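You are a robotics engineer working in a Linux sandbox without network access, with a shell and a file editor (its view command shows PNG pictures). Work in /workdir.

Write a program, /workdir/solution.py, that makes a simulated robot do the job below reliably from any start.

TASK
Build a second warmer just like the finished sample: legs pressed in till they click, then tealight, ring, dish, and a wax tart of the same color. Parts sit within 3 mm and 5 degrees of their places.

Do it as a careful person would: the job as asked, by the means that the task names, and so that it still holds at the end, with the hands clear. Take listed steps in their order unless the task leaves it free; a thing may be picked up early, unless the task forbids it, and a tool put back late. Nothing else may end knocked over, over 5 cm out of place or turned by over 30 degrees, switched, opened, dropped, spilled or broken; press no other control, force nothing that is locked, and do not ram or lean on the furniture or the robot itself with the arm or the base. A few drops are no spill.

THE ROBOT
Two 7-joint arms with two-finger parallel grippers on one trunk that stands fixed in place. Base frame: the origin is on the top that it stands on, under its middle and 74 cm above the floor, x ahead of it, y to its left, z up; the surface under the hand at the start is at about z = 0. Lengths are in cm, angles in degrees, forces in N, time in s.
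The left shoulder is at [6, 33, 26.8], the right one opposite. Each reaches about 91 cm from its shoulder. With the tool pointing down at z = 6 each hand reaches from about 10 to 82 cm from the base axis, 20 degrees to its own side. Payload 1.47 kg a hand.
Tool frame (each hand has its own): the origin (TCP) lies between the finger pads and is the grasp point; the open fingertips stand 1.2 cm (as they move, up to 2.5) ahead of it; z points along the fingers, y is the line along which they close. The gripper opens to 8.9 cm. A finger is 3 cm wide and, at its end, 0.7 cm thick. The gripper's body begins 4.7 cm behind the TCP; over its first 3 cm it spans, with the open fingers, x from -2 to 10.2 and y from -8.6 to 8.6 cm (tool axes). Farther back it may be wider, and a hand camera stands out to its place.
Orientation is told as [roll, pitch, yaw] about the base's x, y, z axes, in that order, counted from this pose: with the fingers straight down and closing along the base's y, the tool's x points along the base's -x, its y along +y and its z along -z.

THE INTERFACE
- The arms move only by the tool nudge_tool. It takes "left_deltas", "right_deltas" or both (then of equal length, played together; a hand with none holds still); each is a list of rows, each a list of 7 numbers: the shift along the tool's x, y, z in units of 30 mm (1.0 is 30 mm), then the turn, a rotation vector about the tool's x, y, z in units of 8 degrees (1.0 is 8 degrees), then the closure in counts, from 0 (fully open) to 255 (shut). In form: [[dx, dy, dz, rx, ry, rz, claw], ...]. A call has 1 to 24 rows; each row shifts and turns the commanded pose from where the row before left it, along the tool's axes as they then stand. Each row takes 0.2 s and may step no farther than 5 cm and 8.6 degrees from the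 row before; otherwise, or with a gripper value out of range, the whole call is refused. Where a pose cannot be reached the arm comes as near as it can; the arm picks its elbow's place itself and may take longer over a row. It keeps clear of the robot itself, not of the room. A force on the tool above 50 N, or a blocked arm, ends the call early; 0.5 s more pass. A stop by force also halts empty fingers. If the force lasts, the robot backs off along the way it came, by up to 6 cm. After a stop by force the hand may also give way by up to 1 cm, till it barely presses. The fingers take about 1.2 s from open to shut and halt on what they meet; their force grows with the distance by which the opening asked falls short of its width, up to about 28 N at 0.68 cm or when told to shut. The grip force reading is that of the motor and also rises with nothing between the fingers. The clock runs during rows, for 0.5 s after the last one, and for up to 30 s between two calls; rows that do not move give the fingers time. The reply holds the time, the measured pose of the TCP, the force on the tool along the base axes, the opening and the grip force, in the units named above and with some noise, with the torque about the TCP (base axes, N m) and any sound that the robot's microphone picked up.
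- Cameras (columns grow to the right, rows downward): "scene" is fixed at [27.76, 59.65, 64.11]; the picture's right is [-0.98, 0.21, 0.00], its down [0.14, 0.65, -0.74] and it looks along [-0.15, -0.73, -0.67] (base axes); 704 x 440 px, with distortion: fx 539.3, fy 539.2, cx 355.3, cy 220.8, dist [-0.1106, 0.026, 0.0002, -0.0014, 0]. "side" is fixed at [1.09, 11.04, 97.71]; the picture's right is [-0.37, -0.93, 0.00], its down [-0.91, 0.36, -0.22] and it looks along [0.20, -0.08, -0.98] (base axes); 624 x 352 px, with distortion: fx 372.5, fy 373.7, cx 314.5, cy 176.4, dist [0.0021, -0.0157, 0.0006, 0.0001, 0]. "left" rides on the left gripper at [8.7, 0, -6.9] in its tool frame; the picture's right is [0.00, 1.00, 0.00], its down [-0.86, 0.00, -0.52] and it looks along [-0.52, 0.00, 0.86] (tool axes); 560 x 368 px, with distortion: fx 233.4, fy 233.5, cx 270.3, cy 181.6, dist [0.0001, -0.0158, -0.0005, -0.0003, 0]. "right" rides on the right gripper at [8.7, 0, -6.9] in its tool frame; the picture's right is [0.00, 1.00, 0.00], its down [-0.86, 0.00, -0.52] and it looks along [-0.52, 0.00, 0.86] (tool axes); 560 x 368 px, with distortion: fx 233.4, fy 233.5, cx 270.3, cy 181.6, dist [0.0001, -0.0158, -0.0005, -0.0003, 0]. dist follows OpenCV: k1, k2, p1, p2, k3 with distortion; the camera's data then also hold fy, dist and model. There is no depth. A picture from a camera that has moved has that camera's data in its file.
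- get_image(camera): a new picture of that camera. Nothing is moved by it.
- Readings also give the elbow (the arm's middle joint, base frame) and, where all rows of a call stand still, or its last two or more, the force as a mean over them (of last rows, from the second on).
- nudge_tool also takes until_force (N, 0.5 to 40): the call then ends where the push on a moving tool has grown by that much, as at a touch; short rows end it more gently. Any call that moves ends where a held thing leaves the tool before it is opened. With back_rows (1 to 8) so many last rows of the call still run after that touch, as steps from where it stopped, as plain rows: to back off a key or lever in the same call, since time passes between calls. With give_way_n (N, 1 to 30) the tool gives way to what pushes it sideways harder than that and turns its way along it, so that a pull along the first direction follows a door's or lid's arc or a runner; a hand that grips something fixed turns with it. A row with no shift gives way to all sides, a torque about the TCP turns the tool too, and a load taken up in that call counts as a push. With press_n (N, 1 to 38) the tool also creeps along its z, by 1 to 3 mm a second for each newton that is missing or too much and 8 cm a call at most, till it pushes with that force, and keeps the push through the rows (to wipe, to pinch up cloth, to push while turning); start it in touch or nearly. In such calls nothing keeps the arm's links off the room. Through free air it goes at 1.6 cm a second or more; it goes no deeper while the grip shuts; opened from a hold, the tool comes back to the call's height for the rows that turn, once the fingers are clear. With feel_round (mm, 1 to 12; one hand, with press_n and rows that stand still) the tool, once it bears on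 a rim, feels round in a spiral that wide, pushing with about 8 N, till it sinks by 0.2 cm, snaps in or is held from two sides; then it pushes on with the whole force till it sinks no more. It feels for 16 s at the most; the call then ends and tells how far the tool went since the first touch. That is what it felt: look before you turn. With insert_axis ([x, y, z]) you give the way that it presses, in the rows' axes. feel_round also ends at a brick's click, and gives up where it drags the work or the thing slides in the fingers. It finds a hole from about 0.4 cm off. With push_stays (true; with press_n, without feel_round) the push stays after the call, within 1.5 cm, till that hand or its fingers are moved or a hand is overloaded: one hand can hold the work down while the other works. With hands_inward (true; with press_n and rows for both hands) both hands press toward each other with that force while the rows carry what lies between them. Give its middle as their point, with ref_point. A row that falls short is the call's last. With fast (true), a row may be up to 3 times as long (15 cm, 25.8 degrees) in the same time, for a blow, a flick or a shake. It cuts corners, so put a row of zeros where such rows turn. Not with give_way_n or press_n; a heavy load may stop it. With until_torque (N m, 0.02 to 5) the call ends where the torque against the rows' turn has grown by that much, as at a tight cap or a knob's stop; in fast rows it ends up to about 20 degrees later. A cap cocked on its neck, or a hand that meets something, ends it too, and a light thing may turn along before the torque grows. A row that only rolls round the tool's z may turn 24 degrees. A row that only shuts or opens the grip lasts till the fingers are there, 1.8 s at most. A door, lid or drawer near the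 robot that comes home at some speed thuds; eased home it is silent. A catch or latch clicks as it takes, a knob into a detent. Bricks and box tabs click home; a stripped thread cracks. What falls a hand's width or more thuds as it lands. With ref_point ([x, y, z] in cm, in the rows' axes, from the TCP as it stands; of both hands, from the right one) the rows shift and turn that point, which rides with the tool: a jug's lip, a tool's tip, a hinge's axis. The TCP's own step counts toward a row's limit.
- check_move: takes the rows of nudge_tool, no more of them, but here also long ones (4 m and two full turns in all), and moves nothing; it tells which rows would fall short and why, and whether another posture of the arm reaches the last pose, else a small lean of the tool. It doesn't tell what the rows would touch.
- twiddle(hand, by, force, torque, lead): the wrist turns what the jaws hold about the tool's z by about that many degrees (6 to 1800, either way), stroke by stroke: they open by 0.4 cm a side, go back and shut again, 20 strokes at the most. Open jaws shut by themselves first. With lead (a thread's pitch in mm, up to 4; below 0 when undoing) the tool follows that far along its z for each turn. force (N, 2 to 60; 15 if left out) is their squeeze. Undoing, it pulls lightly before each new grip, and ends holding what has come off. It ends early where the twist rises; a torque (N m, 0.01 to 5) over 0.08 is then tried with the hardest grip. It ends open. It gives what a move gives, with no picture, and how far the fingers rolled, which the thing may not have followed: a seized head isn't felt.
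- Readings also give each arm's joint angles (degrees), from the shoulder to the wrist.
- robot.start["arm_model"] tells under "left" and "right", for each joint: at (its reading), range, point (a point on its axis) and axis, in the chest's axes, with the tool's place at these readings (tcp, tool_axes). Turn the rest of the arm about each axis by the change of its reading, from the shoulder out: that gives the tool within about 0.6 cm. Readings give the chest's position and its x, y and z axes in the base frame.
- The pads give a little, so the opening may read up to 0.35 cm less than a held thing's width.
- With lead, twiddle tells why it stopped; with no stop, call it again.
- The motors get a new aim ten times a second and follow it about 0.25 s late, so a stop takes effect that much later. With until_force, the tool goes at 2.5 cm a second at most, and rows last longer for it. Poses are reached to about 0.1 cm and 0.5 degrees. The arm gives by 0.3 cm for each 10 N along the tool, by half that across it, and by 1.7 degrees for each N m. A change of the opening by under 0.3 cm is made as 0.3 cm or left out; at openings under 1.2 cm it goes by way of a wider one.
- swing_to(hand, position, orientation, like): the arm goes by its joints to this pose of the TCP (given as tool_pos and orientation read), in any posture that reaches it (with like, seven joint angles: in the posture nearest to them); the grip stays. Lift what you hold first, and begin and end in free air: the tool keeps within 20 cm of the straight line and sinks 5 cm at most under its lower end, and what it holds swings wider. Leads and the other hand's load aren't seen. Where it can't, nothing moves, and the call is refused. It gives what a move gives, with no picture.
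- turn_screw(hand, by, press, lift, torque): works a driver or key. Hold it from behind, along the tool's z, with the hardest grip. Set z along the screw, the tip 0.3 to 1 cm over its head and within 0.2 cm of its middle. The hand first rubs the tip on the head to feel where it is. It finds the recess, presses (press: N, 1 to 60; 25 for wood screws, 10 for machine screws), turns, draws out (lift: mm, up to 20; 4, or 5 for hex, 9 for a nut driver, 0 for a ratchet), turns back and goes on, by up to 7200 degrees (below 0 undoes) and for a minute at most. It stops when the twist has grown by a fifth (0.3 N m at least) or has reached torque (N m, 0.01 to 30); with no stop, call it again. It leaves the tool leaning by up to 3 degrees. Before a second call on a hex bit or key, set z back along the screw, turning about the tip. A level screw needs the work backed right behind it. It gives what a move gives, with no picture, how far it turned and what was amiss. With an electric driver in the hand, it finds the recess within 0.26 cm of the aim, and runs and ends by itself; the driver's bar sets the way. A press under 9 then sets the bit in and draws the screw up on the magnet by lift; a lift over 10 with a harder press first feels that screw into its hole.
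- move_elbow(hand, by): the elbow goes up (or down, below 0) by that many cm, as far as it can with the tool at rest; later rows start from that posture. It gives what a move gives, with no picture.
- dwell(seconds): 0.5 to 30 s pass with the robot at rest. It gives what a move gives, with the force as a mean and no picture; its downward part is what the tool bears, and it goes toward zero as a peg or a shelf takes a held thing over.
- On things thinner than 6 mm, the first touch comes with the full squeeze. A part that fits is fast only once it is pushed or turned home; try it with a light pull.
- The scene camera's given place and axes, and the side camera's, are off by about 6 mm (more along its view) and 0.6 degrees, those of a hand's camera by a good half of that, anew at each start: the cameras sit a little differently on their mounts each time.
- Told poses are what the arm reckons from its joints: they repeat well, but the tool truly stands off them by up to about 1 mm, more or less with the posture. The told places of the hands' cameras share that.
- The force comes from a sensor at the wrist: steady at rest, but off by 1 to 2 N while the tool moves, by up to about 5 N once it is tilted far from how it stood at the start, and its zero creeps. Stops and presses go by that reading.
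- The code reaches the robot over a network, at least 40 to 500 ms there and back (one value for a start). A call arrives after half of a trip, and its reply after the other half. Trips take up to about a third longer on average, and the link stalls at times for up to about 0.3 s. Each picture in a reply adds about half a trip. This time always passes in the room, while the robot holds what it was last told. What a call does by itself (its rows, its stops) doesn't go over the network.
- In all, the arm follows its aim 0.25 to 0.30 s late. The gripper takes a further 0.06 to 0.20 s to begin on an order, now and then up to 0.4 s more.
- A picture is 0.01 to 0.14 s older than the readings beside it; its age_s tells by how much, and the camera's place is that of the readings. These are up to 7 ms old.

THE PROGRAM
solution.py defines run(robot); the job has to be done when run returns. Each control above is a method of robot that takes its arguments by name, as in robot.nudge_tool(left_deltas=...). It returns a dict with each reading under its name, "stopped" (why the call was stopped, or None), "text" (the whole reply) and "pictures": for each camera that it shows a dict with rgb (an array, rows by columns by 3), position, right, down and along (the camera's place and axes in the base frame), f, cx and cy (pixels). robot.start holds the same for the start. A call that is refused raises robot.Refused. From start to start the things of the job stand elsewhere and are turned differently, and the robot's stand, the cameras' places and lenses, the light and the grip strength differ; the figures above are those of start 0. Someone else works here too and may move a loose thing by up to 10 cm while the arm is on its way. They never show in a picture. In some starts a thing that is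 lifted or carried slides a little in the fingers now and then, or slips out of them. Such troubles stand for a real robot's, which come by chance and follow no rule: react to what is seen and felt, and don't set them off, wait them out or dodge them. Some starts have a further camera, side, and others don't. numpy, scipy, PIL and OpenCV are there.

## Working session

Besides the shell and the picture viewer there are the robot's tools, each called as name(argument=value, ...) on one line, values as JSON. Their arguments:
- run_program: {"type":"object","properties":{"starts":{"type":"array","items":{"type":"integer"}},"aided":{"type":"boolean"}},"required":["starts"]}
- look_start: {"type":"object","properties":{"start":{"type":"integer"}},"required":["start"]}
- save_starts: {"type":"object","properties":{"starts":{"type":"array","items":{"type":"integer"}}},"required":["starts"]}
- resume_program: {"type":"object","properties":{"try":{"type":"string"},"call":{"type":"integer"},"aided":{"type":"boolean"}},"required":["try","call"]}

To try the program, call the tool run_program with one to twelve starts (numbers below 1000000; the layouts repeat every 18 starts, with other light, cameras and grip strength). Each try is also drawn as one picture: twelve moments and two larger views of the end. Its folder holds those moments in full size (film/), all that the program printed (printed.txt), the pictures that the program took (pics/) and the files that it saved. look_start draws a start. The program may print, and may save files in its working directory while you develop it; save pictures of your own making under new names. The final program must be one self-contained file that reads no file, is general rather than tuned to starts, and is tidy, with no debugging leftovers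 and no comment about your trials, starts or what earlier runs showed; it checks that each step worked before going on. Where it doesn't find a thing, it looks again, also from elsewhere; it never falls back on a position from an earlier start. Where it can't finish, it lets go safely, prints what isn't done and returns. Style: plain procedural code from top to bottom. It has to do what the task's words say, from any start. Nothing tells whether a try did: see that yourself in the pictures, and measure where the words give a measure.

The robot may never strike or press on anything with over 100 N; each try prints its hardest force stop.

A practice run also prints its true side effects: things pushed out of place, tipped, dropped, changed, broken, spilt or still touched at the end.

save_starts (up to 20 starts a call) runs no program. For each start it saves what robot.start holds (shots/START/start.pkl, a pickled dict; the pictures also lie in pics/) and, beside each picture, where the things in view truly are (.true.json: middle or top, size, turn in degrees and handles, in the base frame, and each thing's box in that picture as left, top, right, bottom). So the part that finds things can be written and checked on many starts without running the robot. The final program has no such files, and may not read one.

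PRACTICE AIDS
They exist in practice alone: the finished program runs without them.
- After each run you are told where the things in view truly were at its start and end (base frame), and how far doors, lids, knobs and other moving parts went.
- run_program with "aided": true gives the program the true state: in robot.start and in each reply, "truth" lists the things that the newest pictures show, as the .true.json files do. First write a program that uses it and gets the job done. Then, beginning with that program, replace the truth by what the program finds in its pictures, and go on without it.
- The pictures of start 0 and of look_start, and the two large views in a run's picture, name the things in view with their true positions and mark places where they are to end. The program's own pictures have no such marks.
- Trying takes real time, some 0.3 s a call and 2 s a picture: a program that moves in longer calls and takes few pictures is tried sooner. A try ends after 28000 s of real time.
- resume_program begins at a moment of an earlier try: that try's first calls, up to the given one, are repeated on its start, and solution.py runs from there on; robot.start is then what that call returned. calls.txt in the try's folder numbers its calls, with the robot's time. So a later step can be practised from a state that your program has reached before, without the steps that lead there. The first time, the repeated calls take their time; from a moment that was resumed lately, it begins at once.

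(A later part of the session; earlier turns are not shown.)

```bash
cd /workdir; cat dev/p2_see.py
```

```text
# ---------------------------------------------------------------- pictures

def take_picture(hand):
    shot = now.robot.get_image(camera=hand)["pictures"][hand]
    return develop(hand, shot, measured(hand), opening(hand))


def develop(hand, shot, tool, width):
    """Tell a picture's colors relative to the table's wood, and mask the hand's own fingers."""
    rgb = cv2.GaussianBlur(np.asarray(shot["rgb"], np.float32), (0, 0), 0.7) + 2
    axes = np.array([shot["right"], shot["down"], shot["along"]], float).T
    picture = SimpleNamespace(
        hand=hand, tool=tool, told=(np.array(shot["position"], float), axes),
        focal=np.array([shot["f"], shot.get("fy", shot["f"])]), middle=np.array([shot["cx"], shot["cy"]]),
        lens=shot.get("dist", [0] * 5), clear=np.ones(rgb.shape[:2], np.float32))
    half, tip = width / 2, tip_length(width)
    finger = [(half - 0.1, tip), (half + 0.8, tip), (half + 1.5, tip - 2),
              (half - 0.1, tip - 4.6), (half + 1.9, tip - 4.6)]
    link = [(half + 0.6, tip - 3.6), (half + 2.2, tip - 3.6), (half / 2 + 5.5, -4.7), (half / 2 + 0.8, -4.7)]
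    for side in (-1, 1):
        for depth, section in ((1.65, finger), (1.4, link)):
            cover(picture, place(tool, [(x, side * y, z) for x in (-depth, depth) for y, z in section]))
    picture.clear[-22:] = 0
    red, green, blue = np.moveaxis(rgb, 2, 0)
    wood = (picture.clear > 0) & (np.abs(blue / red - 0.74) < 0.16) & (np.abs((red + blue) / green - 1.9) < 0.14)
    wood = wood if wood.sum() > 2000 else picture.clear > 0
    picture.glare = ramp(rgb.max(2), 245, 253) * ramp(rgb.min(2), 205, 230)
    level = np.median(green[wood])
    red, green, blue = (color / np.median(color[wood] / green[wood]) / level for color in (red, green, blue))
    picture.light, picture.blue, picture.rose = (red + green + blue) / 3, blue - red, red + blue - 2 * green
    return picture


def camera_pose(picture, mount=None):
    mount = now.mount[picture.hand] if mount is None else mount
    return chain(picture.told, (mount[:3], spin(mount[3:])))


def project(picture, points, mount=None):
    """Pixels at which the points are seen; points beside or behind the lens land far outside."""
    position, axes = camera_pose(picture, mount)
    local = (points - position) @ axes
    x, y = (np.clip(local[..., k] / np.maximum(local[..., 2], 0.01), -2, 2) for k in (0, 1))
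    k1, k2, p1, p2, k3 = picture.lens
    square = np.minimum(x * x + y * y, 3)
    radial = 1 + square * (k1 + square * (k2 + square * k3))
    bent = (x * radial + 2 * p1 * x * y + p2 * (square + 2 * x * x),
            y * radial + 2 * p2 * x * y + p1 * (square + 2 * y * y))
    return np.stack(bent, -1) * picture.focal + picture.middle


def cover(picture, points):
    hull = cv2.convexHull(np.round(project(picture, points)).astype(np.int32))
    cv2.fillConvexPoly(picture.clear, hull, 0)


def pick(image, pixels):
    """The image's values at these pixels, 0 outside."""
    grid = pixels.reshape(len(pixels), -1, 2).astype(np.float32)
    return cv2.remap(image, grid, None, cv2.INTER_LINEAR).reshape(pixels.shape[:-1])


def ramp(values, low, high):
    return np.clip((values - low) / (high - low), 0, 1)


def channel(picture, name):
    """An image of the picture by name; the kinds of surface are told from 0 to 1."""
    if not hasattr(picture, name):
        setattr(picture, name, np.float32(surface(picture, name)))
    return getattr(picture, name)


def surface(picture, name):
    blue, rose = picture.blue / (picture.light + 0.03), picture.rose / (picture.light + 0.03)
    if name == "tint":
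        return (picture.blue * now.wax[0] + picture.rose * now.wax[1]) / np.hypot(*now.wax)
    if name == "wax":
        alike = ramp(np.hypot(blue - now.wax[0], rose - now.wax[1]) / np.hypot(*now.wax), 0.8, 0.45)
        return np.maximum(alike, 0.6 * picture.glare)
    if name == "vivid":
        grey = np.clip(blue, -0.05, 0.3)
        return ramp(np.hypot(blue - grey, rose - 0.25 * grey), 0.1, 0.22)
    if name == "colored":
        return np.maximum(channel(picture, "vivid"), 0.6 * picture.glare)
    if name == "brass":
        return ramp(-blue, 0.15, 0.35) * ramp(-rose, 0.03, 0.1)
    if name == "grey":
        return ramp(blue, 0.04, 0.12) * (1 - channel(picture, "vivid"))
    if name == "bare":
        return cv2.erode(cv2.blur(channel(picture, "wood"), (3, 3)), np.ones((5, 5)))
    if name == "wood":
        return ramp(np.hypot(blue + 0.04, rose), 0.18, 0.11) * ramp(blue, 0.11, 0.06) * ramp(picture.light, 0.15, 0.3)
    wood = channel(picture, "wood") + 1e-3
    relative = picture.light / (cv2.blur(picture.light * wood, (61, 61)) / cv2.blur(wood, (61, 61)))
    if name == "dark":
        return np.maximum(channel(picture, "grey"), ramp(relative, 0.5, 0.3)) * ramp(relative, 1.1, 0.9)
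    return channel(picture, "grey") * ramp(relative, 0.95, 1.15)


# ---------------------------------------------------------------- searching from afar

def disc(inner, outer):
    reach = int(outer / CELL) + 1
    radius = CELL * np.hypot(*np.mgrid[-reach:reach + 1, -reach:reach + 1])
    kernel = ramp(radius, outer + CELL / 2, outer - CELL / 2) * ramp(radius, inner - CELL / 2, inner + CELL / 2)
    return np.float32(kernel / kernel.sum())


def grid_around(middle, reach):
    xs, ys = (np.arange(max(low, centre - reach), min(high, centre + reach), CELL)
              for centre, (low, high) in zip(middle, WORK_AREA))
    return np.stack(np.meshgrid(xs, ys, [0.0], indexing="ij"), -1)[:, :, 0]


def likeness(picture, zones, grid):
    """How well each place of the grid shows these zones, and how much the picture's say counts there."""
    score, say = 1.0, 1.0
    for height in {zone[0] for zone in zones}:
        pixels = project(picture, grid + height * UP)
        clear = pick(picture.clear, pixels)
        for _, inner, outer, name, low, high in (zone for zone in zones if zone[0] == height):
            kernel = disc(inner or -1, outer)
            seen = cv2.filter2D(clear, -1, kernel)
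            share = cv2.filter2D(pick(channel(picture, name), pixels) * clear, -1, kernel) / (seen + 1e-3)
            score, say = score * ramp(share, low, high), np.minimum(say, ramp(seen, 0.5, 0.9))
    sight = camera_pose(picture)[0] - grid
    return score, say * (sight[..., 2] / np.linalg.norm(sight, axis=-1)) ** 4


def spot(name, pictures, middle=(35, 0), reach=100):
    """Places on the table where the pictures show this look, as (score, position), best first."""
    grid = grid_around(middle, reach)
    if min(grid.shape[:2]) < 3:
        return []
    scores, says = np.array([likeness(picture, LOOKS[name], grid) for picture in pictures]).swapaxes(0, 1)
    if len(pictures) > 1:
        scores = ndimage.maximum_filter(scores, (1, 3, 3))
    score = ndimage.gaussian_filter((scores * says).sum(0) / (says.sum(0) + 0.15), 1.0)
    peaks = np.argwhere((score == ndimage.maximum_filter(score, 9)) & (score > 0.08))
    return sorted(((score[i, j], grid[i, j]) for i, j in peaks), key=lambda peak: -peak[0])


def brass_bar(picture, middle, reach):
    """The ends of the longest streak of brass near this place, taken to lie on the table, or None."""
    grid = grid_around(middle, reach) + 0.7 * UP
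    brass = pick(channel(picture, "brass") * picture.clear, project(picture, grid))
    offsets, bars = np.moveaxis(np.mgrid[-18:19, -18:19] * CELL, 0, -1), []
    for angle in range(0, 180, 3):
        along, across = (np.abs(offsets @ heading(angle + side)[:2]) for side in (0, 90))
        core, flanks = (along < 4.2) & (across < 0.45), (along < 5.4) & (np.abs(across - 1.3) < 0.35)
        score = cv2.filter2D(brass, -1, np.float32(core / core.sum() - flanks / flanks.sum()))
        bars.append((score.max(), angle, grid.reshape(-1, 3)[score.argmax()]))
    score, angle, position = max(bars, key=lambda bar: bar[0])
    note("bar", score, angle, position)  # dev
    return position + np.outer([-4.2, 4.2], heading(angle)) if score > 0.25 else None


def cross_bars(pictures, bars):
    """The middle and the direction of a rod that two pictures show as these streaks."""
    eyes = [camera_pose(picture)[0] for picture in pictures]
    normals = [unit(np.cross(*(bar - eye))) for eye, bar in zip(eyes, bars)]
    direction = unit(np.cross(*normals))
    sights = [np.cross(normal, bar.mean(0) - eye) for normal, bar, eye in zip(normals, bars, eyes)]
    planes = np.array(normals + [0.2 * unit(sight) for sight in sights])
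    return np.linalg.lstsq(planes, (planes * (eyes + eyes)).sum(1), rcond=None)[0], direction


def clutter(pictures, points, name="bare"):
    """For each point just over the table: 1 where no picture shows bare wood behind it."""
    bare, seen = 0.0, 0.0
    for picture in pictures:
        pixels = project(picture, points)
        clear = pick(picture.clear, pixels)
        bare, seen = np.maximum(bare, clear * pick(channel(picture, name), pixels)), np.maximum(seen, clear)
    return (1 - bare) * (0.3 + 0.7 * seen)


def map_bulky_things(pictures, known):
    """For each cell of the table, its distance from big things that are none of the known ones."""
    grid = grid_around((35, 0), 100)
    cores = ndimage.distance_transform_edt(clutter(pictures, grid + 0.5 * UP, "wood") > 0.6) * CELL > 3.4
    for position in known:
        cores &= np.linalg.norm(grid[..., :2] - position[:2], axis=-1) > 6.5
    labels, count = ndimage.label(ndimage.distance_transform_edt(~cores) * CELL < 4)
    taken = np.zeros(cores.shape, np.uint8)
    for label in range(1, count + 1):
        cv2.fillConvexPoly(taken, cv2.convexHull(np.int32(np.argwhere(labels == label)[:, ::-1])), 1)
    return (ndimage.distance_transform_edt(1 - taken) - ndimage.distance_transform_edt(taken)) * CELL


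def wax_color(pictures, position):
    """The color of the tart at this position, from where it shows most clearly."""
    points = np.vstack([circle(radius, 0) for radius in (0.3, 0.6, 0.9)]) + position
    colors = []
    for picture in pictures:
        pixels = project(picture, points)
        pixels = pixels[(pick(picture.clear, pixels) > 0.9) & (pick(channel(picture, "vivid"), pixels) > 0.5)]
        if len(pixels) > 100:
            light = pick(picture.light, pixels) + 0.03
            colors.append([np.median(pick(image, pixels) / light) for image in (picture.blue, picture.rose)])
    colors.sort(key=lambda color: -np.hypot(color[0] - 0.2, color[1] - 0.05))
    return np.median(colors[:3], axis=0) if colors else None


# ---------------------------------------------------------------- measuring from near

def circle(radius, height):
    angles = np.linspace(0, 2 * np.pi, 60, endpoint=False)
    return np.stack([radius * np.cos(angles), radius * np.sin(angles), np.full(60, height)], 1)


def cylinder(radius, bottom, top):
    return np.vstack([circle(radius, bottom), circle(radius, top)])


def outline(picture, pose, points):
    """Points along the outline of a convex body as the picture sees it: in the body's frame,
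    as pixels, and the outward normals there."""
    pixels = project(picture, place(pose, points))
    order = cv2.convexHull(np.float32(pixels), returnPoints=False)[:, 0]
    order = np.r_[order, order[0]]
    sides = np.diff(pixels[order], axis=0)
    lengths = np.linalg.norm(sides, axis=1) + 1e-6
    way = np.r_[0, np.cumsum(np.minimum(lengths, 25))]
    count = int(np.clip(way[-1] / 2.5, 8, 160))
    along = np.interp((np.arange(count) + 0.5) / count * way[-1], way, np.arange(len(way)))
    index, share = along.astype(int), (along % 1)[:, None]
    marks = points[order[index]] * (1 - share) + points[order[index + 1]] * share
    normals = sides[index] @ [[0, -1], [1, 0]] / lengths[index, None]
    return marks, project(picture, place(pose, marks)), normals


def visible_marks(picture, edges, pose):
    """For each edge, the marks on it that the picture can see.  Later solids hide earlier edges."""
    eye = place(inverse(pose), camera_pose(picture)[0])
    found, solids = [], []
    for edge in edges[::-1]:
        circles = [circle(*level) + edge.at for level in edge.profile]
        pieces = [outline(picture, pose, np.vstack(circles[k:k + 2])) for k in range(max(len(circles) - 1, 1))]
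        marks, pixels, normals = (np.vstack(column) for column in zip(*pieces))
        facing = ((marks - edge.at) * (eye - marks))[:, :2].sum(1)
        keep = (pick(picture.clear, pixels + 2 * normals) > 0.99) & (facing * edge.side >= 0)
        keep &= (eye - marks)[:, 2] * edge.face >= 0
        for margin, bodies in ((-0.3, pieces if len(pieces) > 1 else []), (2.0, solids)):
            for _, border, outward in bodies:
                keep &= (pixels @ outward.T - (border * outward).sum(1)).max(1) > margin
        solids += pieces if edge.solid else []
        if keep.any() and edge.weight:
            found.append(SimpleNamespace(picture=picture, edge=edge, marks=marks[keep], pixels=pixels[keep],
                                         normals=normals[keep]))
    return found


def contrast(run, offsets):
    """How sharply the run's channel steps the right way at its marks, moved by each of the offsets."""
    image, pixels = channel(run.picture, run.edge.channel), run.pixels[:, None] + offsets
    across = 0.75 * run.normals[:, None]
    step = pick(image, pixels - across) - pick(image, pixels + across)
    return run.edge.sign * step if run.edge.sign else np.abs(step)


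def pull_in(runs, reach):
    """The shift in the picture that lays the marks best on its edges, and how well they lie then."""
    shifts = np.mgrid[-reach:reach + 1, -reach:reach + 1].reshape(2, -1).T
    weight = sum(run.edge.weight * len(run.marks) for run in runs) + 10
    score = sum(run.edge.weight * np.tanh(contrast(run, shifts) / 0.07).sum(0) for run in runs) / weight
    score = score - 0.1 * (shifts ** 2).sum(1) / reach ** 2
    return np.max(score), shifts[np.argmax(score)]


def trace(run, shift, reach):
    """Find the true edge next to each mark of the run."""
    steps = np.arange(-reach, reach + 0.1, 0.5)
    strength = contrast(run, shift + steps[:, None] * run.normals[:, None])
    best = np.clip(np.argmax(strength * np.exp(-0.5 * (steps / reach) ** 2), 1), 1, len(steps) - 2)
    before, peak, after = (strength[np.arange(len(best)), best + k] for k in (-1, 0, 1))
    way = steps[best] + 0.5 * np.clip(0.5 * (after - before) / np.maximum(2 * peak - before - after, 1e-6), -1, 1)
    run.found = run.pixels + shift + way[:, None] * run.normals
    run.trust = ramp(peak, 0.015, 0.06) * (np.abs(way) < reach - 0.5)


def fit(edges, pictures, guesses, spread, reach=12):
    """Lay a body's edges on the pictures, beginning from the likeliest of the guessed poses.
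    Gives the share of the edges that were found, and the pose."""
    guesses = sorted(guesses, key=lambda guess: -pull_in(visible_marks(pictures[-1], edges, guess), reach)[0])
    return max((refine(edges, pictures, guess, spread, reach) for guess in guesses[:3]), key=lambda result: result[0])


def fit_any_turn(edges, pictures, guesses, spread):
    """The same for a body with holes or legs that may be turned any way round its axis."""
    round_edges = [edge for edge in edges if not any(edge.at[:2])]
    other_edges = [edge for edge in edges if any(edge.at[:2])]
    _, (position, axes) = fit(round_edges, pictures, guesses, spread)
    turned = [(position, axes @ turn("z", angle)) for angle in range(0, 360, 4)]
    best = max(turned, key=lambda pose: pull_in(visible_marks(pictures[-1], other_edges, pose), 2)[0])
    return refine(edges, pictures, best, spread, 3)


def refine(edges, pictures, guess, spread, reach, calibrate=False):
    """spread tells how far the guess may be off: three shifts and three turns, by the base axes.
    With calibrate, the mount of the pictures' camera is fitted too."""
    scale = np.r_[spread[:3], np.radians(spread[3:]), calibrate * MOUNT_SPREAD, np.full(len(edges), 0.4)]
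    values, free = np.zeros(len(scale)), np.flatnonzero(scale)

    def pose_at(values):
        change = values[:6] * scale[:6]
        return guess[0] + change[:3], spin(change[3:]) @ guess[1]

    def misses(values):
        pose, change = pose_at(values), values * scale
        mount = change[6:12] if calibrate else None
        return np.concatenate([((project(run.picture, place(pose, run.marks), mount) - run.found) * run.normals).sum(1)
                               + change[12 + edges.index(run.edge)] for run in runs])

    for window in (5, 4, 3, 2, 2):
        runs = []
        for picture in pictures:
            seen = visible_marks(picture, edges, pose_at(values))
            shift = pull_in(seen, reach)[1] if window == 5 else np.zeros(2)
            for run in seen:
                trace(run, shift, window)
            runs += seen
        if not runs:
            return 0.0, guess
        trust = np.concatenate([run.trust * run.edge.weight for run in runs])
        miss = misses(values)
        slopes = np.stack([(misses(values + 1e-3 * np.eye(len(scale))[k]) - miss) / 1e-3 for k in free], 1)
        step = np.zeros(len(free))
        for slack in np.array([100, 1, 0.5, 0.3, 0.2, 0.2]) * window:
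            weighted = slopes.T * trust / (1 + ((miss + slopes @ step) / slack) ** 2)
            step = -np.linalg.solve(weighted @ slopes + np.eye(len(free)), weighted @ miss + values[free])
        values[free] += step
        values[12:] = np.clip(values[12:], -2, 2)
        if calibrate:
            now.mount[pictures[0].hand] = values[6:12] * scale[6:12]
    now.swell = values[12:] * 0.4  # dev
    weights, off_axis = (np.concatenate([np.full(len(run.marks), value(run.edge)) for run in runs])
                         for value in (lambda edge: edge.weight, lambda edge: any(edge.at[:2])))
    found = trust * (np.abs(misses(values)) < 0.9)
    shares = [found[group].sum() / (weights[group].sum() + 5) for group in (off_axis, ~off_axis) if group.any()]
    return float(min(found.sum() / (weights.sum() + 5), 1.5 * min(shares))), pose_at(values)


def look(hand):
    """Take a picture.  Where the hand holds a part, see how that sits by now, and blank it out."""
    picture, load = take_picture(hand), now.load
    if load and load.hand == hand:
        part, expected = PARTS[load.kind], chain(picture.tool, load.pose)
        guesses = [raised(expected, -slide) for slide in np.arange(0, part.depth + 0.5, 0.4)]
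        quality, pose = fit(EDGES[load.kind], [picture], guesses, PLAY_IN_FINGERS[load.kind], 4)
        as_taken = chain(picture.tool, load.taken)
        # Seen from nearly end on, a leg that sits a little aside looks as if it had slid up, which it cannot.
        if load.kind == "leg" and is_upright(load.source) and pose[0][2] > as_taken[0][2] + 0.1:
            quality, pose = fit(EDGES["leg"], [picture], [as_taken], (0.15, 0.15, 0, 1, 1, 0), 4)
        note("load", load.kind, quality, pose[0] - expected[0], "in tool", chain(inverse(picture.tool), pose)[0], pose[0], truth=load.kind)  # dev
        if quality > 0.4 and (load.kind == "leg" or is_upright(load.source)):
            load.pose = chain(inverse(picture.tool), pose)
        cover(picture, place(pose, cylinder(part.radius + 0.2, 0, part.height)))
    return picture
```

```bash
cd /workdir; cat dev/p3_plan.py
```

```text
# ---------------------------------------------------------------- keeping clear

def hand_boxes(width):
    """The hand as boxes in the tool frame: their middles and half sizes."""
    half, tip = width / 2, tip_length(width)
    spans = [(-1.6, 1.6, half, half + 0.8, tip - 1.3, tip), (-1.6, 1.6, half, half + 1.9, tip - 4.6, tip - 1.3),
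             (-1.4, 1.4, half, half / 2 + 5.3, -4.7, tip - 4), (-2, 2.9, 0, 5.4, -8, -4.7),
             (-5.6, 5.5, 0, 5.4, -28, -8), (7.4, 11.3, 0, 1.5, -9.5, -6.3), (3, 9, 0, 1.2, -12, -8.5)]
    spans = np.reshape(spans, (-1, 3, 2))
    middles, halves = spans.mean(2), np.diff(spans)[..., 0] / 2
    return np.vstack([middles, middles * [1, -1, 1]]), np.vstack([halves, halves])


def hand_corners(pose, width):
    middles, halves = hand_boxes(width)
    signs = np.array(list(product((-1, 1), repeat=3)))
    return place(pose, (middles[:, None] + halves[:, None] * signs).reshape(-1, 3))


def lowest_tip(pose, width):
    """The height of the lowest corner of the fingertips."""
    return place(pose, list(product((-1.6, 1.6), (-width / 2 - 0.8, width / 2 + 0.8), [tip_length(width)])))[:, 2].min()


def off_the_table(pose, width):
    """The pose, raised as far as needed for the fingertips to stay clear of the table."""
    return raised(pose, max(0, 0.12 - lowest_tip(pose, width)))


def obstacles(without=None):
    """The tall things that are known, as balls (x, y, z, radius), but for those at one position."""
    def balls(position, levels, size):
        return [(*(position + point), size) for level in levels for point in circle(*level)[::3 if level[0] else 60]]

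    levels = [(0, height) for height in (2.6, 4, 5.5, 7, 8.5, 9.8)]
    things = [(leg, balls(leg * [1, 1, 0], levels, 0.8)) for leg in now.standing]
    levels = [(7.5, 3), (4.6, 6), (3.6, 9), (3.6, 11.5), (3.6, 14.2), (1.5, 14.2)]
    things.append((now.sample, balls(now.sample, levels, 1.3)))
    levels = [(4.6, 1.5), (2, 1.5)] + [(3.6, 10), (1.5, 10.5)] * ("ring" in now.placed)
    built = balls(now.base[0], levels, 1.0)
    for hole in now.filled:
        built += balls(place(now.base, HOLES[hole]), [(0, height) for height in (2.9, 4.2, 5.7, 7.2, 8.7, 10.2)], 0.8)
    things.append((now.base[0], built))
    kept = [ball for position, group in things if without is None or gap(position, without) > 2 for ball in group]
    return np.vstack([ROBOT_BALLS, np.reshape(kept, (-1, 4))])


def tight_obstacles():
    """The same without the margins round low things, for work on a leg that has rolled up to one."""
    balls = obstacles()
    balls = balls[(balls[:, 2] > 3.5) | (np.linalg.norm(balls[:, :2] - now.sample[:2], axis=1) > 8)]
    balls[balls[:, 2] < 2, 3] -= 0.4
    return balls


def room_around(points, balls):
    return (np.linalg.norm(points[..., None, :] - balls[:, :3], axis=-1) - balls[:, 3]).min()


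def clearance(pose, width, balls):
    middles, halves = hand_boxes(width)
    outside = np.abs(place(inverse(pose), balls[:, :3])[:, None] - middles) - halves
    return (np.linalg.norm(np.maximum(outside, 0), axis=-1).min(1) - balls[:, 3]).min()


def load_points(hand, pose):
    """Points round what the hand holds, if anything, with the hand at this pose."""
    if not now.load or now.load.hand != hand:
        return np.zeros((0, 3))
    part = PARTS[now.load.kind]
    return place(chain(pose, now.load.pose), cylinder(part.radius, 0, part.height)[::10])


def room_for(hand, pose):
    """How far the hand and its load are from the known things at this pose."""
    balls = obstacles()
    return min(clearance(pose, opening(hand), balls), room_around(np.vstack([pose[0], load_points(hand, pose)]), balls))


def bulk_distance(points):
    cells = (points[:, :2] - np.array(WORK_AREA)[:, 0]) / CELL
    return ndimage.map_coordinates(now.bulk, cells.T, order=0, mode="nearest")


def hazard(hand, pose, width, balls):
    """The cost of a pose, from its strain and from how near the hand comes to other things."""
    cost = strain(hand, pose)
    if cost == np.inf:
        return cost
    corners, wrist = hand_corners(pose, width), wrist_balls(hand, pose)
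    room = min(clearance(pose, width, balls), room_around(wrist, balls) - WRIST_RADIUS)
    if room < 0.4 or corners[:, 2].min() < 0.05:
        return np.inf
    bulk_room = min(np.maximum(bulk_distance(points), points[:, 2] - BULK_HEIGHT).min() - radius
                    for points, radius in ((corners, 0), (wrist, WRIST_RADIUS)))
    for other, failed in now.failures:
        apart = np.linalg.norm(failed[0] - pose[0])
        cost += 3 * (other == hand and apart < 5 and np.trace(failed[1].T @ pose[1]) > 2.6) + 3 * (apart < 1.2)
    return cost + 0.6 * max(0, 2.5 - room) + np.clip(3 - bulk_room, 0, 16)


# ---------------------------------------------------------------- travelling

def route(hand, start, goal):
    """Poses that lead up, across in front of the robot and over everything, and down to the goal."""
    near = now.reading[hand + "_joint angles"][6] + 180 if start is now.aim[hand] else 180
    winds = wrist_wind(hand, start, near), wrist_wind(hand, goal)
    if gap(start[0], goal[0]) < 2 and np.linalg.norm(spin_between(start[1], goal[1])) < 0.15:
        return [goal]
    yaws = tool_yaw(start[1]), tool_yaw(goal[1])
    bearings = [bearing(pose[0] - 24.7 * pose[1][:, 2] - SHOULDER[hand]) for pose in (start, goal)]
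    sweep = bearings[1] - bearings[0] + SIDE[hand] * (winds[1] - winds[0])
    leans = turn("z", -yaws[0]) @ start[1], turn("z", -yaws[1]) @ goal[1]
    count = int(np.clip(max(gap(start[0], goal[0]) / 15, abs(sweep) / 70), 0, 4)) + 1
    shares = np.linspace(0, 1, count + 1)
    positions = start[0] + shares[:, None] * (goal[0] - start[0])
    for position in positions[1:-1]:
        if abs(position[1]) < 52:
            position[0] = max(position[0], 27.0 if abs(position[1]) > 10 else 19.0)

    def pose_at(share):
        position = np.array([np.interp(share, shares, column) for column in positions.T])
        return position, turn("z", yaws[0] + share * sweep) @ leans[0] @ spin(share * spin_between(*leans))

    balls = obstacles()[len(ROBOT_BALLS):] if now.base else None
    heights = [max(safe_height(hand, pose_at(np.clip(share + step / count, 0, 1)), balls)
                   for step in np.linspace(-1, 1, 9)) for share in shares]
    return [raised(pose_at(share), max(height - position[2], 0))
            for share, height, position in zip(shares, heights, positions)] + [goal]


def safe_height(hand, pose, balls):
    """How high the TCP has to be here for the hand and its load to pass over things."""
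    if balls is None:
        return 34.0
    load = load_points(hand, pose)
    points = np.vstack([hand_corners(pose, opening(hand)), wrist_balls(hand, pose) - WRIST_RADIUS * UP, load])
    near = np.linalg.norm(points[:, None, :2] - balls[:, :2], axis=-1) < balls[:, 3] + 5
    tops = np.maximum((near * (balls[:, 2] + balls[:, 3])).max(1), BULK_HEIGHT * (bulk_distance(points) < 3))
    return pose[0][2] + (np.maximum(tops, 3.0 if len(load) else 11.0) + 2.0 - points[:, 2]).max()


def detour(hand, start, goal):
    """A longer route, on which the wrist turns well away from the robot."""
    hubs = []
    for position, axes in (start, goal):
        swing = turn("z", -30 * SIDE[hand] - bearing(position - SHOULDER[hand]))
        hubs.append((SHOULDER[hand] + 42 * heading(-30 * SIDE[hand]) + 3 * UP, swing @ axes))
    return route(hand, start, hubs[0])[:-1] + route(hand, *hubs)[1:-1] + route(hand, hubs[1], goal)[1:]


def shortfall(hand, poses):
    """The robot's own words on why the hand would not get through these poses; empty if it would."""
    try:
        text = now.robot.check_move(**{hand + "_deltas": rows_through(hand, poses, 200.0, 170.0)})["text"]
    except now.robot.Refused as refusal:
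        return f"refused: {refusal}"
    vnote("check", hand, len(poses), poses[-1][0], tool_yaw(poses[-1][1]), [round(p[0][2]) for p in poses], text[:260])  # dev
    return text if "fall short" in text else ""


def checked_route(hand, goal, then=()):
    """A route on which the hand gets to the goal, and then to further poses, or None."""
    for plan in (route, detour):
        poses = plan(hand, now.aim[hand], goal)
        trouble = shortfall(hand, [*poses, *then])
        if not trouble:
            return poses
        if "no clear posture" in trouble:
            break
    return None


def get_clear(hand):
    """Where the other arm's shoulder keeps the hand from rising, work it up and away step by step."""
    for _ in range(6):
        position, axes = now.aim[hand]
        shoulder = SHOULDER[other_hand(hand)]
        if not now.base or position[2] > 24 or gap(position, shoulder) > 34:
            return
        if "other arm" not in shortfall(hand, [raised(now.aim[hand], 28 - position[2])]):
            return
        ways = [4 * heading(bearing(position - shoulder) + angle) for angle in (0, 45, -45, 90, -90)]
        steps = [4 * UP] + [way + rise * UP for rise in (4, 0.5) for way in ways]
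        room = min(room_for(hand, now.aim[hand]) - 0.1, 1.0)
        for step in steps:
            poses = [(position + share * step, axes) for share in (0.5, 1.0)]
            if all(room_for(hand, pose) > room for pose in poses) and not shortfall(hand, poses):
                move(hand, poses, 1.5, until_force=6)
                note("get clear", hand, step, now.aim[hand][0])  # dev
                break
        else:
            return


def travel(hand, poses):
    """Follow a route.  Its last stretch, down among the things, ends at a touch."""
    goal, arrived = poses[-1], False
    for stage, options in ((poses[:-1], {}), (poses[-1:], {"until_force": 7})):
        if stage:
            arrived = move(hand, stage, **options)
            check_load()
            if now.reading["stopped"]:
                now.lost = now.lost or gap(goal[0], now.base[0]) < 20
                give_up(hand, goal, f"the {hand} arm was stopped")
    if not arrived and not move(hand, [goal], until_force=7):
        give_up(hand, goal, f"the {hand} arm fell short of its goal")


def raise_elbow(hand):
    now.reading = now.robot.move_elbow(hand=hand, by=20)
    now.aim[hand] = measured(hand)


def unwind(hand):
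    """Bring the arm back to the posture that it began in, high over the table, if it can get there."""
    move(hand, [raised(now.aim[hand], max(0, 38 - now.aim[hand][0][2]))])
    with suppress(now.robot.Refused):
        now.reading = now.robot.swing_to(hand=hand, position=[36.0, 22.0 * SIDE[hand], 40.0],
                                         orientation=[0.0, 0.0, 0.0], like=now.robot.start[hand + "_joint angles"])
    now.aim[hand] = measured(hand)


def park(hand):
    """Put the arm out to its side; one that is there already may stay if it cannot get to its place."""
    if hand in now.parked:
        return
    get_clear(hand)
    x, y, yaw = now.parking[0]
    goal = np.array([x, y * SIDE[hand], 33.0]), tool_axes(yaw * SIDE[hand])
    poses = checked_route(hand, goal)
    if poses:
        travel(hand, poses)
    elif now.aim[hand][0][1] * SIDE[hand] < 55 or now.aim[hand][0][2] < 30:
        unwind(hand)
        travel(hand, route(hand, now.aim[hand], goal))
    raise_elbow(hand)
    now.parked.add(hand)


def out_of_reach(text):
    """The idle arm may be in the way, so the next try parks it elsewhere."""
    now.parking.reverse()
    now.parked.clear()
    raise Setback(text)


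def other_hand(hand):
    return "left" if hand == "right" else "right"


def make_room(hand):
    get_clear(hand)
    park(other_hand(hand))


def go_to(hand, goal, then=(), width=None):
    """Go to the goal if that and the further poses are in reach, and tell whether they are.
    On the way, the fingers can be set to a width."""
    make_room(hand)
    poses = checked_route(hand, goal, then)
    if poses and width is not None:
        now.claw[hand] = closure(width)
    if poses:
        travel(hand, poses)
    return bool(poses)


def effort(hand, pose):
    """A small cost for getting to a pose, so that near ones and the hand at work come first."""
    wind = wrist_wind(hand, pose)
    if hand in now.parked:
        return 2.5 + abs(wind - 180) / 300
    return abs(wind - wrist_wind(hand, now.aim[hand])) / 400 + abs(wind - 180) / 300


def at_wind(wind):
    """A cost for views, which favors those with the wrist at this turn."""
    return lambda hand, pose: abs(wrist_wind(hand, pose) - wind) / 30


def from_side(target, side):
    """A cost for views, which favors those from this side of the target."""
    return lambda hand, pose: effort(hand, pose) + max(0, 10 - (place(pose, CAMERA_AT) - target) @ side) / 3


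def look_at(target, distance, hands=HANDS, view_cost=effort):
    """Take a picture of the target from about this distance."""
    balls, views = obstacles(), []
    blocking = obstacles(without=target)
    for hand, yaw, lean, farther in product(hands, range(0, 360, 15), (0, 15, 30, -15), (0, 6, 14, 24)):
        axes = tool_axes(yaw, lean)
        pose = target - axes @ (CAMERA_AT + CAMERA_ALONG * (distance + farther)), axes
        cost = hazard(hand, pose, opening(hand), balls)
        if cost < np.inf and clearance(pose, opening(hand), balls) > 1.5:
            sight = np.linspace(target, place(pose, CAMERA_AT), 15)[2:]
            cost += abs(lean) / 15 + farther / 5 + max(0, 3 - room_around(sight, blocking))
            cost += max(0, 24 - gap(backed(pose, 15)[0], SHOULDER[other_hand(hand)])) / 1.5
            views.append((cost + view_cost(hand, pose), hand, pose))
    for _, hand, pose in shortlist(views):
        if go_to(hand, pose):
            return look(hand)
    out_of_reach("no view of the place could be reached")


def shortlist(choices, count=25):
    """The cheapest of each hand's choices (cost, hand, ...), spread out, the better hand's first."""
    choices = sorted((choice for choice in choices if choice[0] < np.inf), key=lambda choice: choice[0])
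    listed = []
    for hand in dict.fromkeys(choice[1] for choice in choices):
        own = [choice for choice in choices if choice[1] == hand]
        listed += [own[rank - 1] for rank in np.unique(np.geomspace(1, len(own), count).round().astype(int))]
    return listed
```

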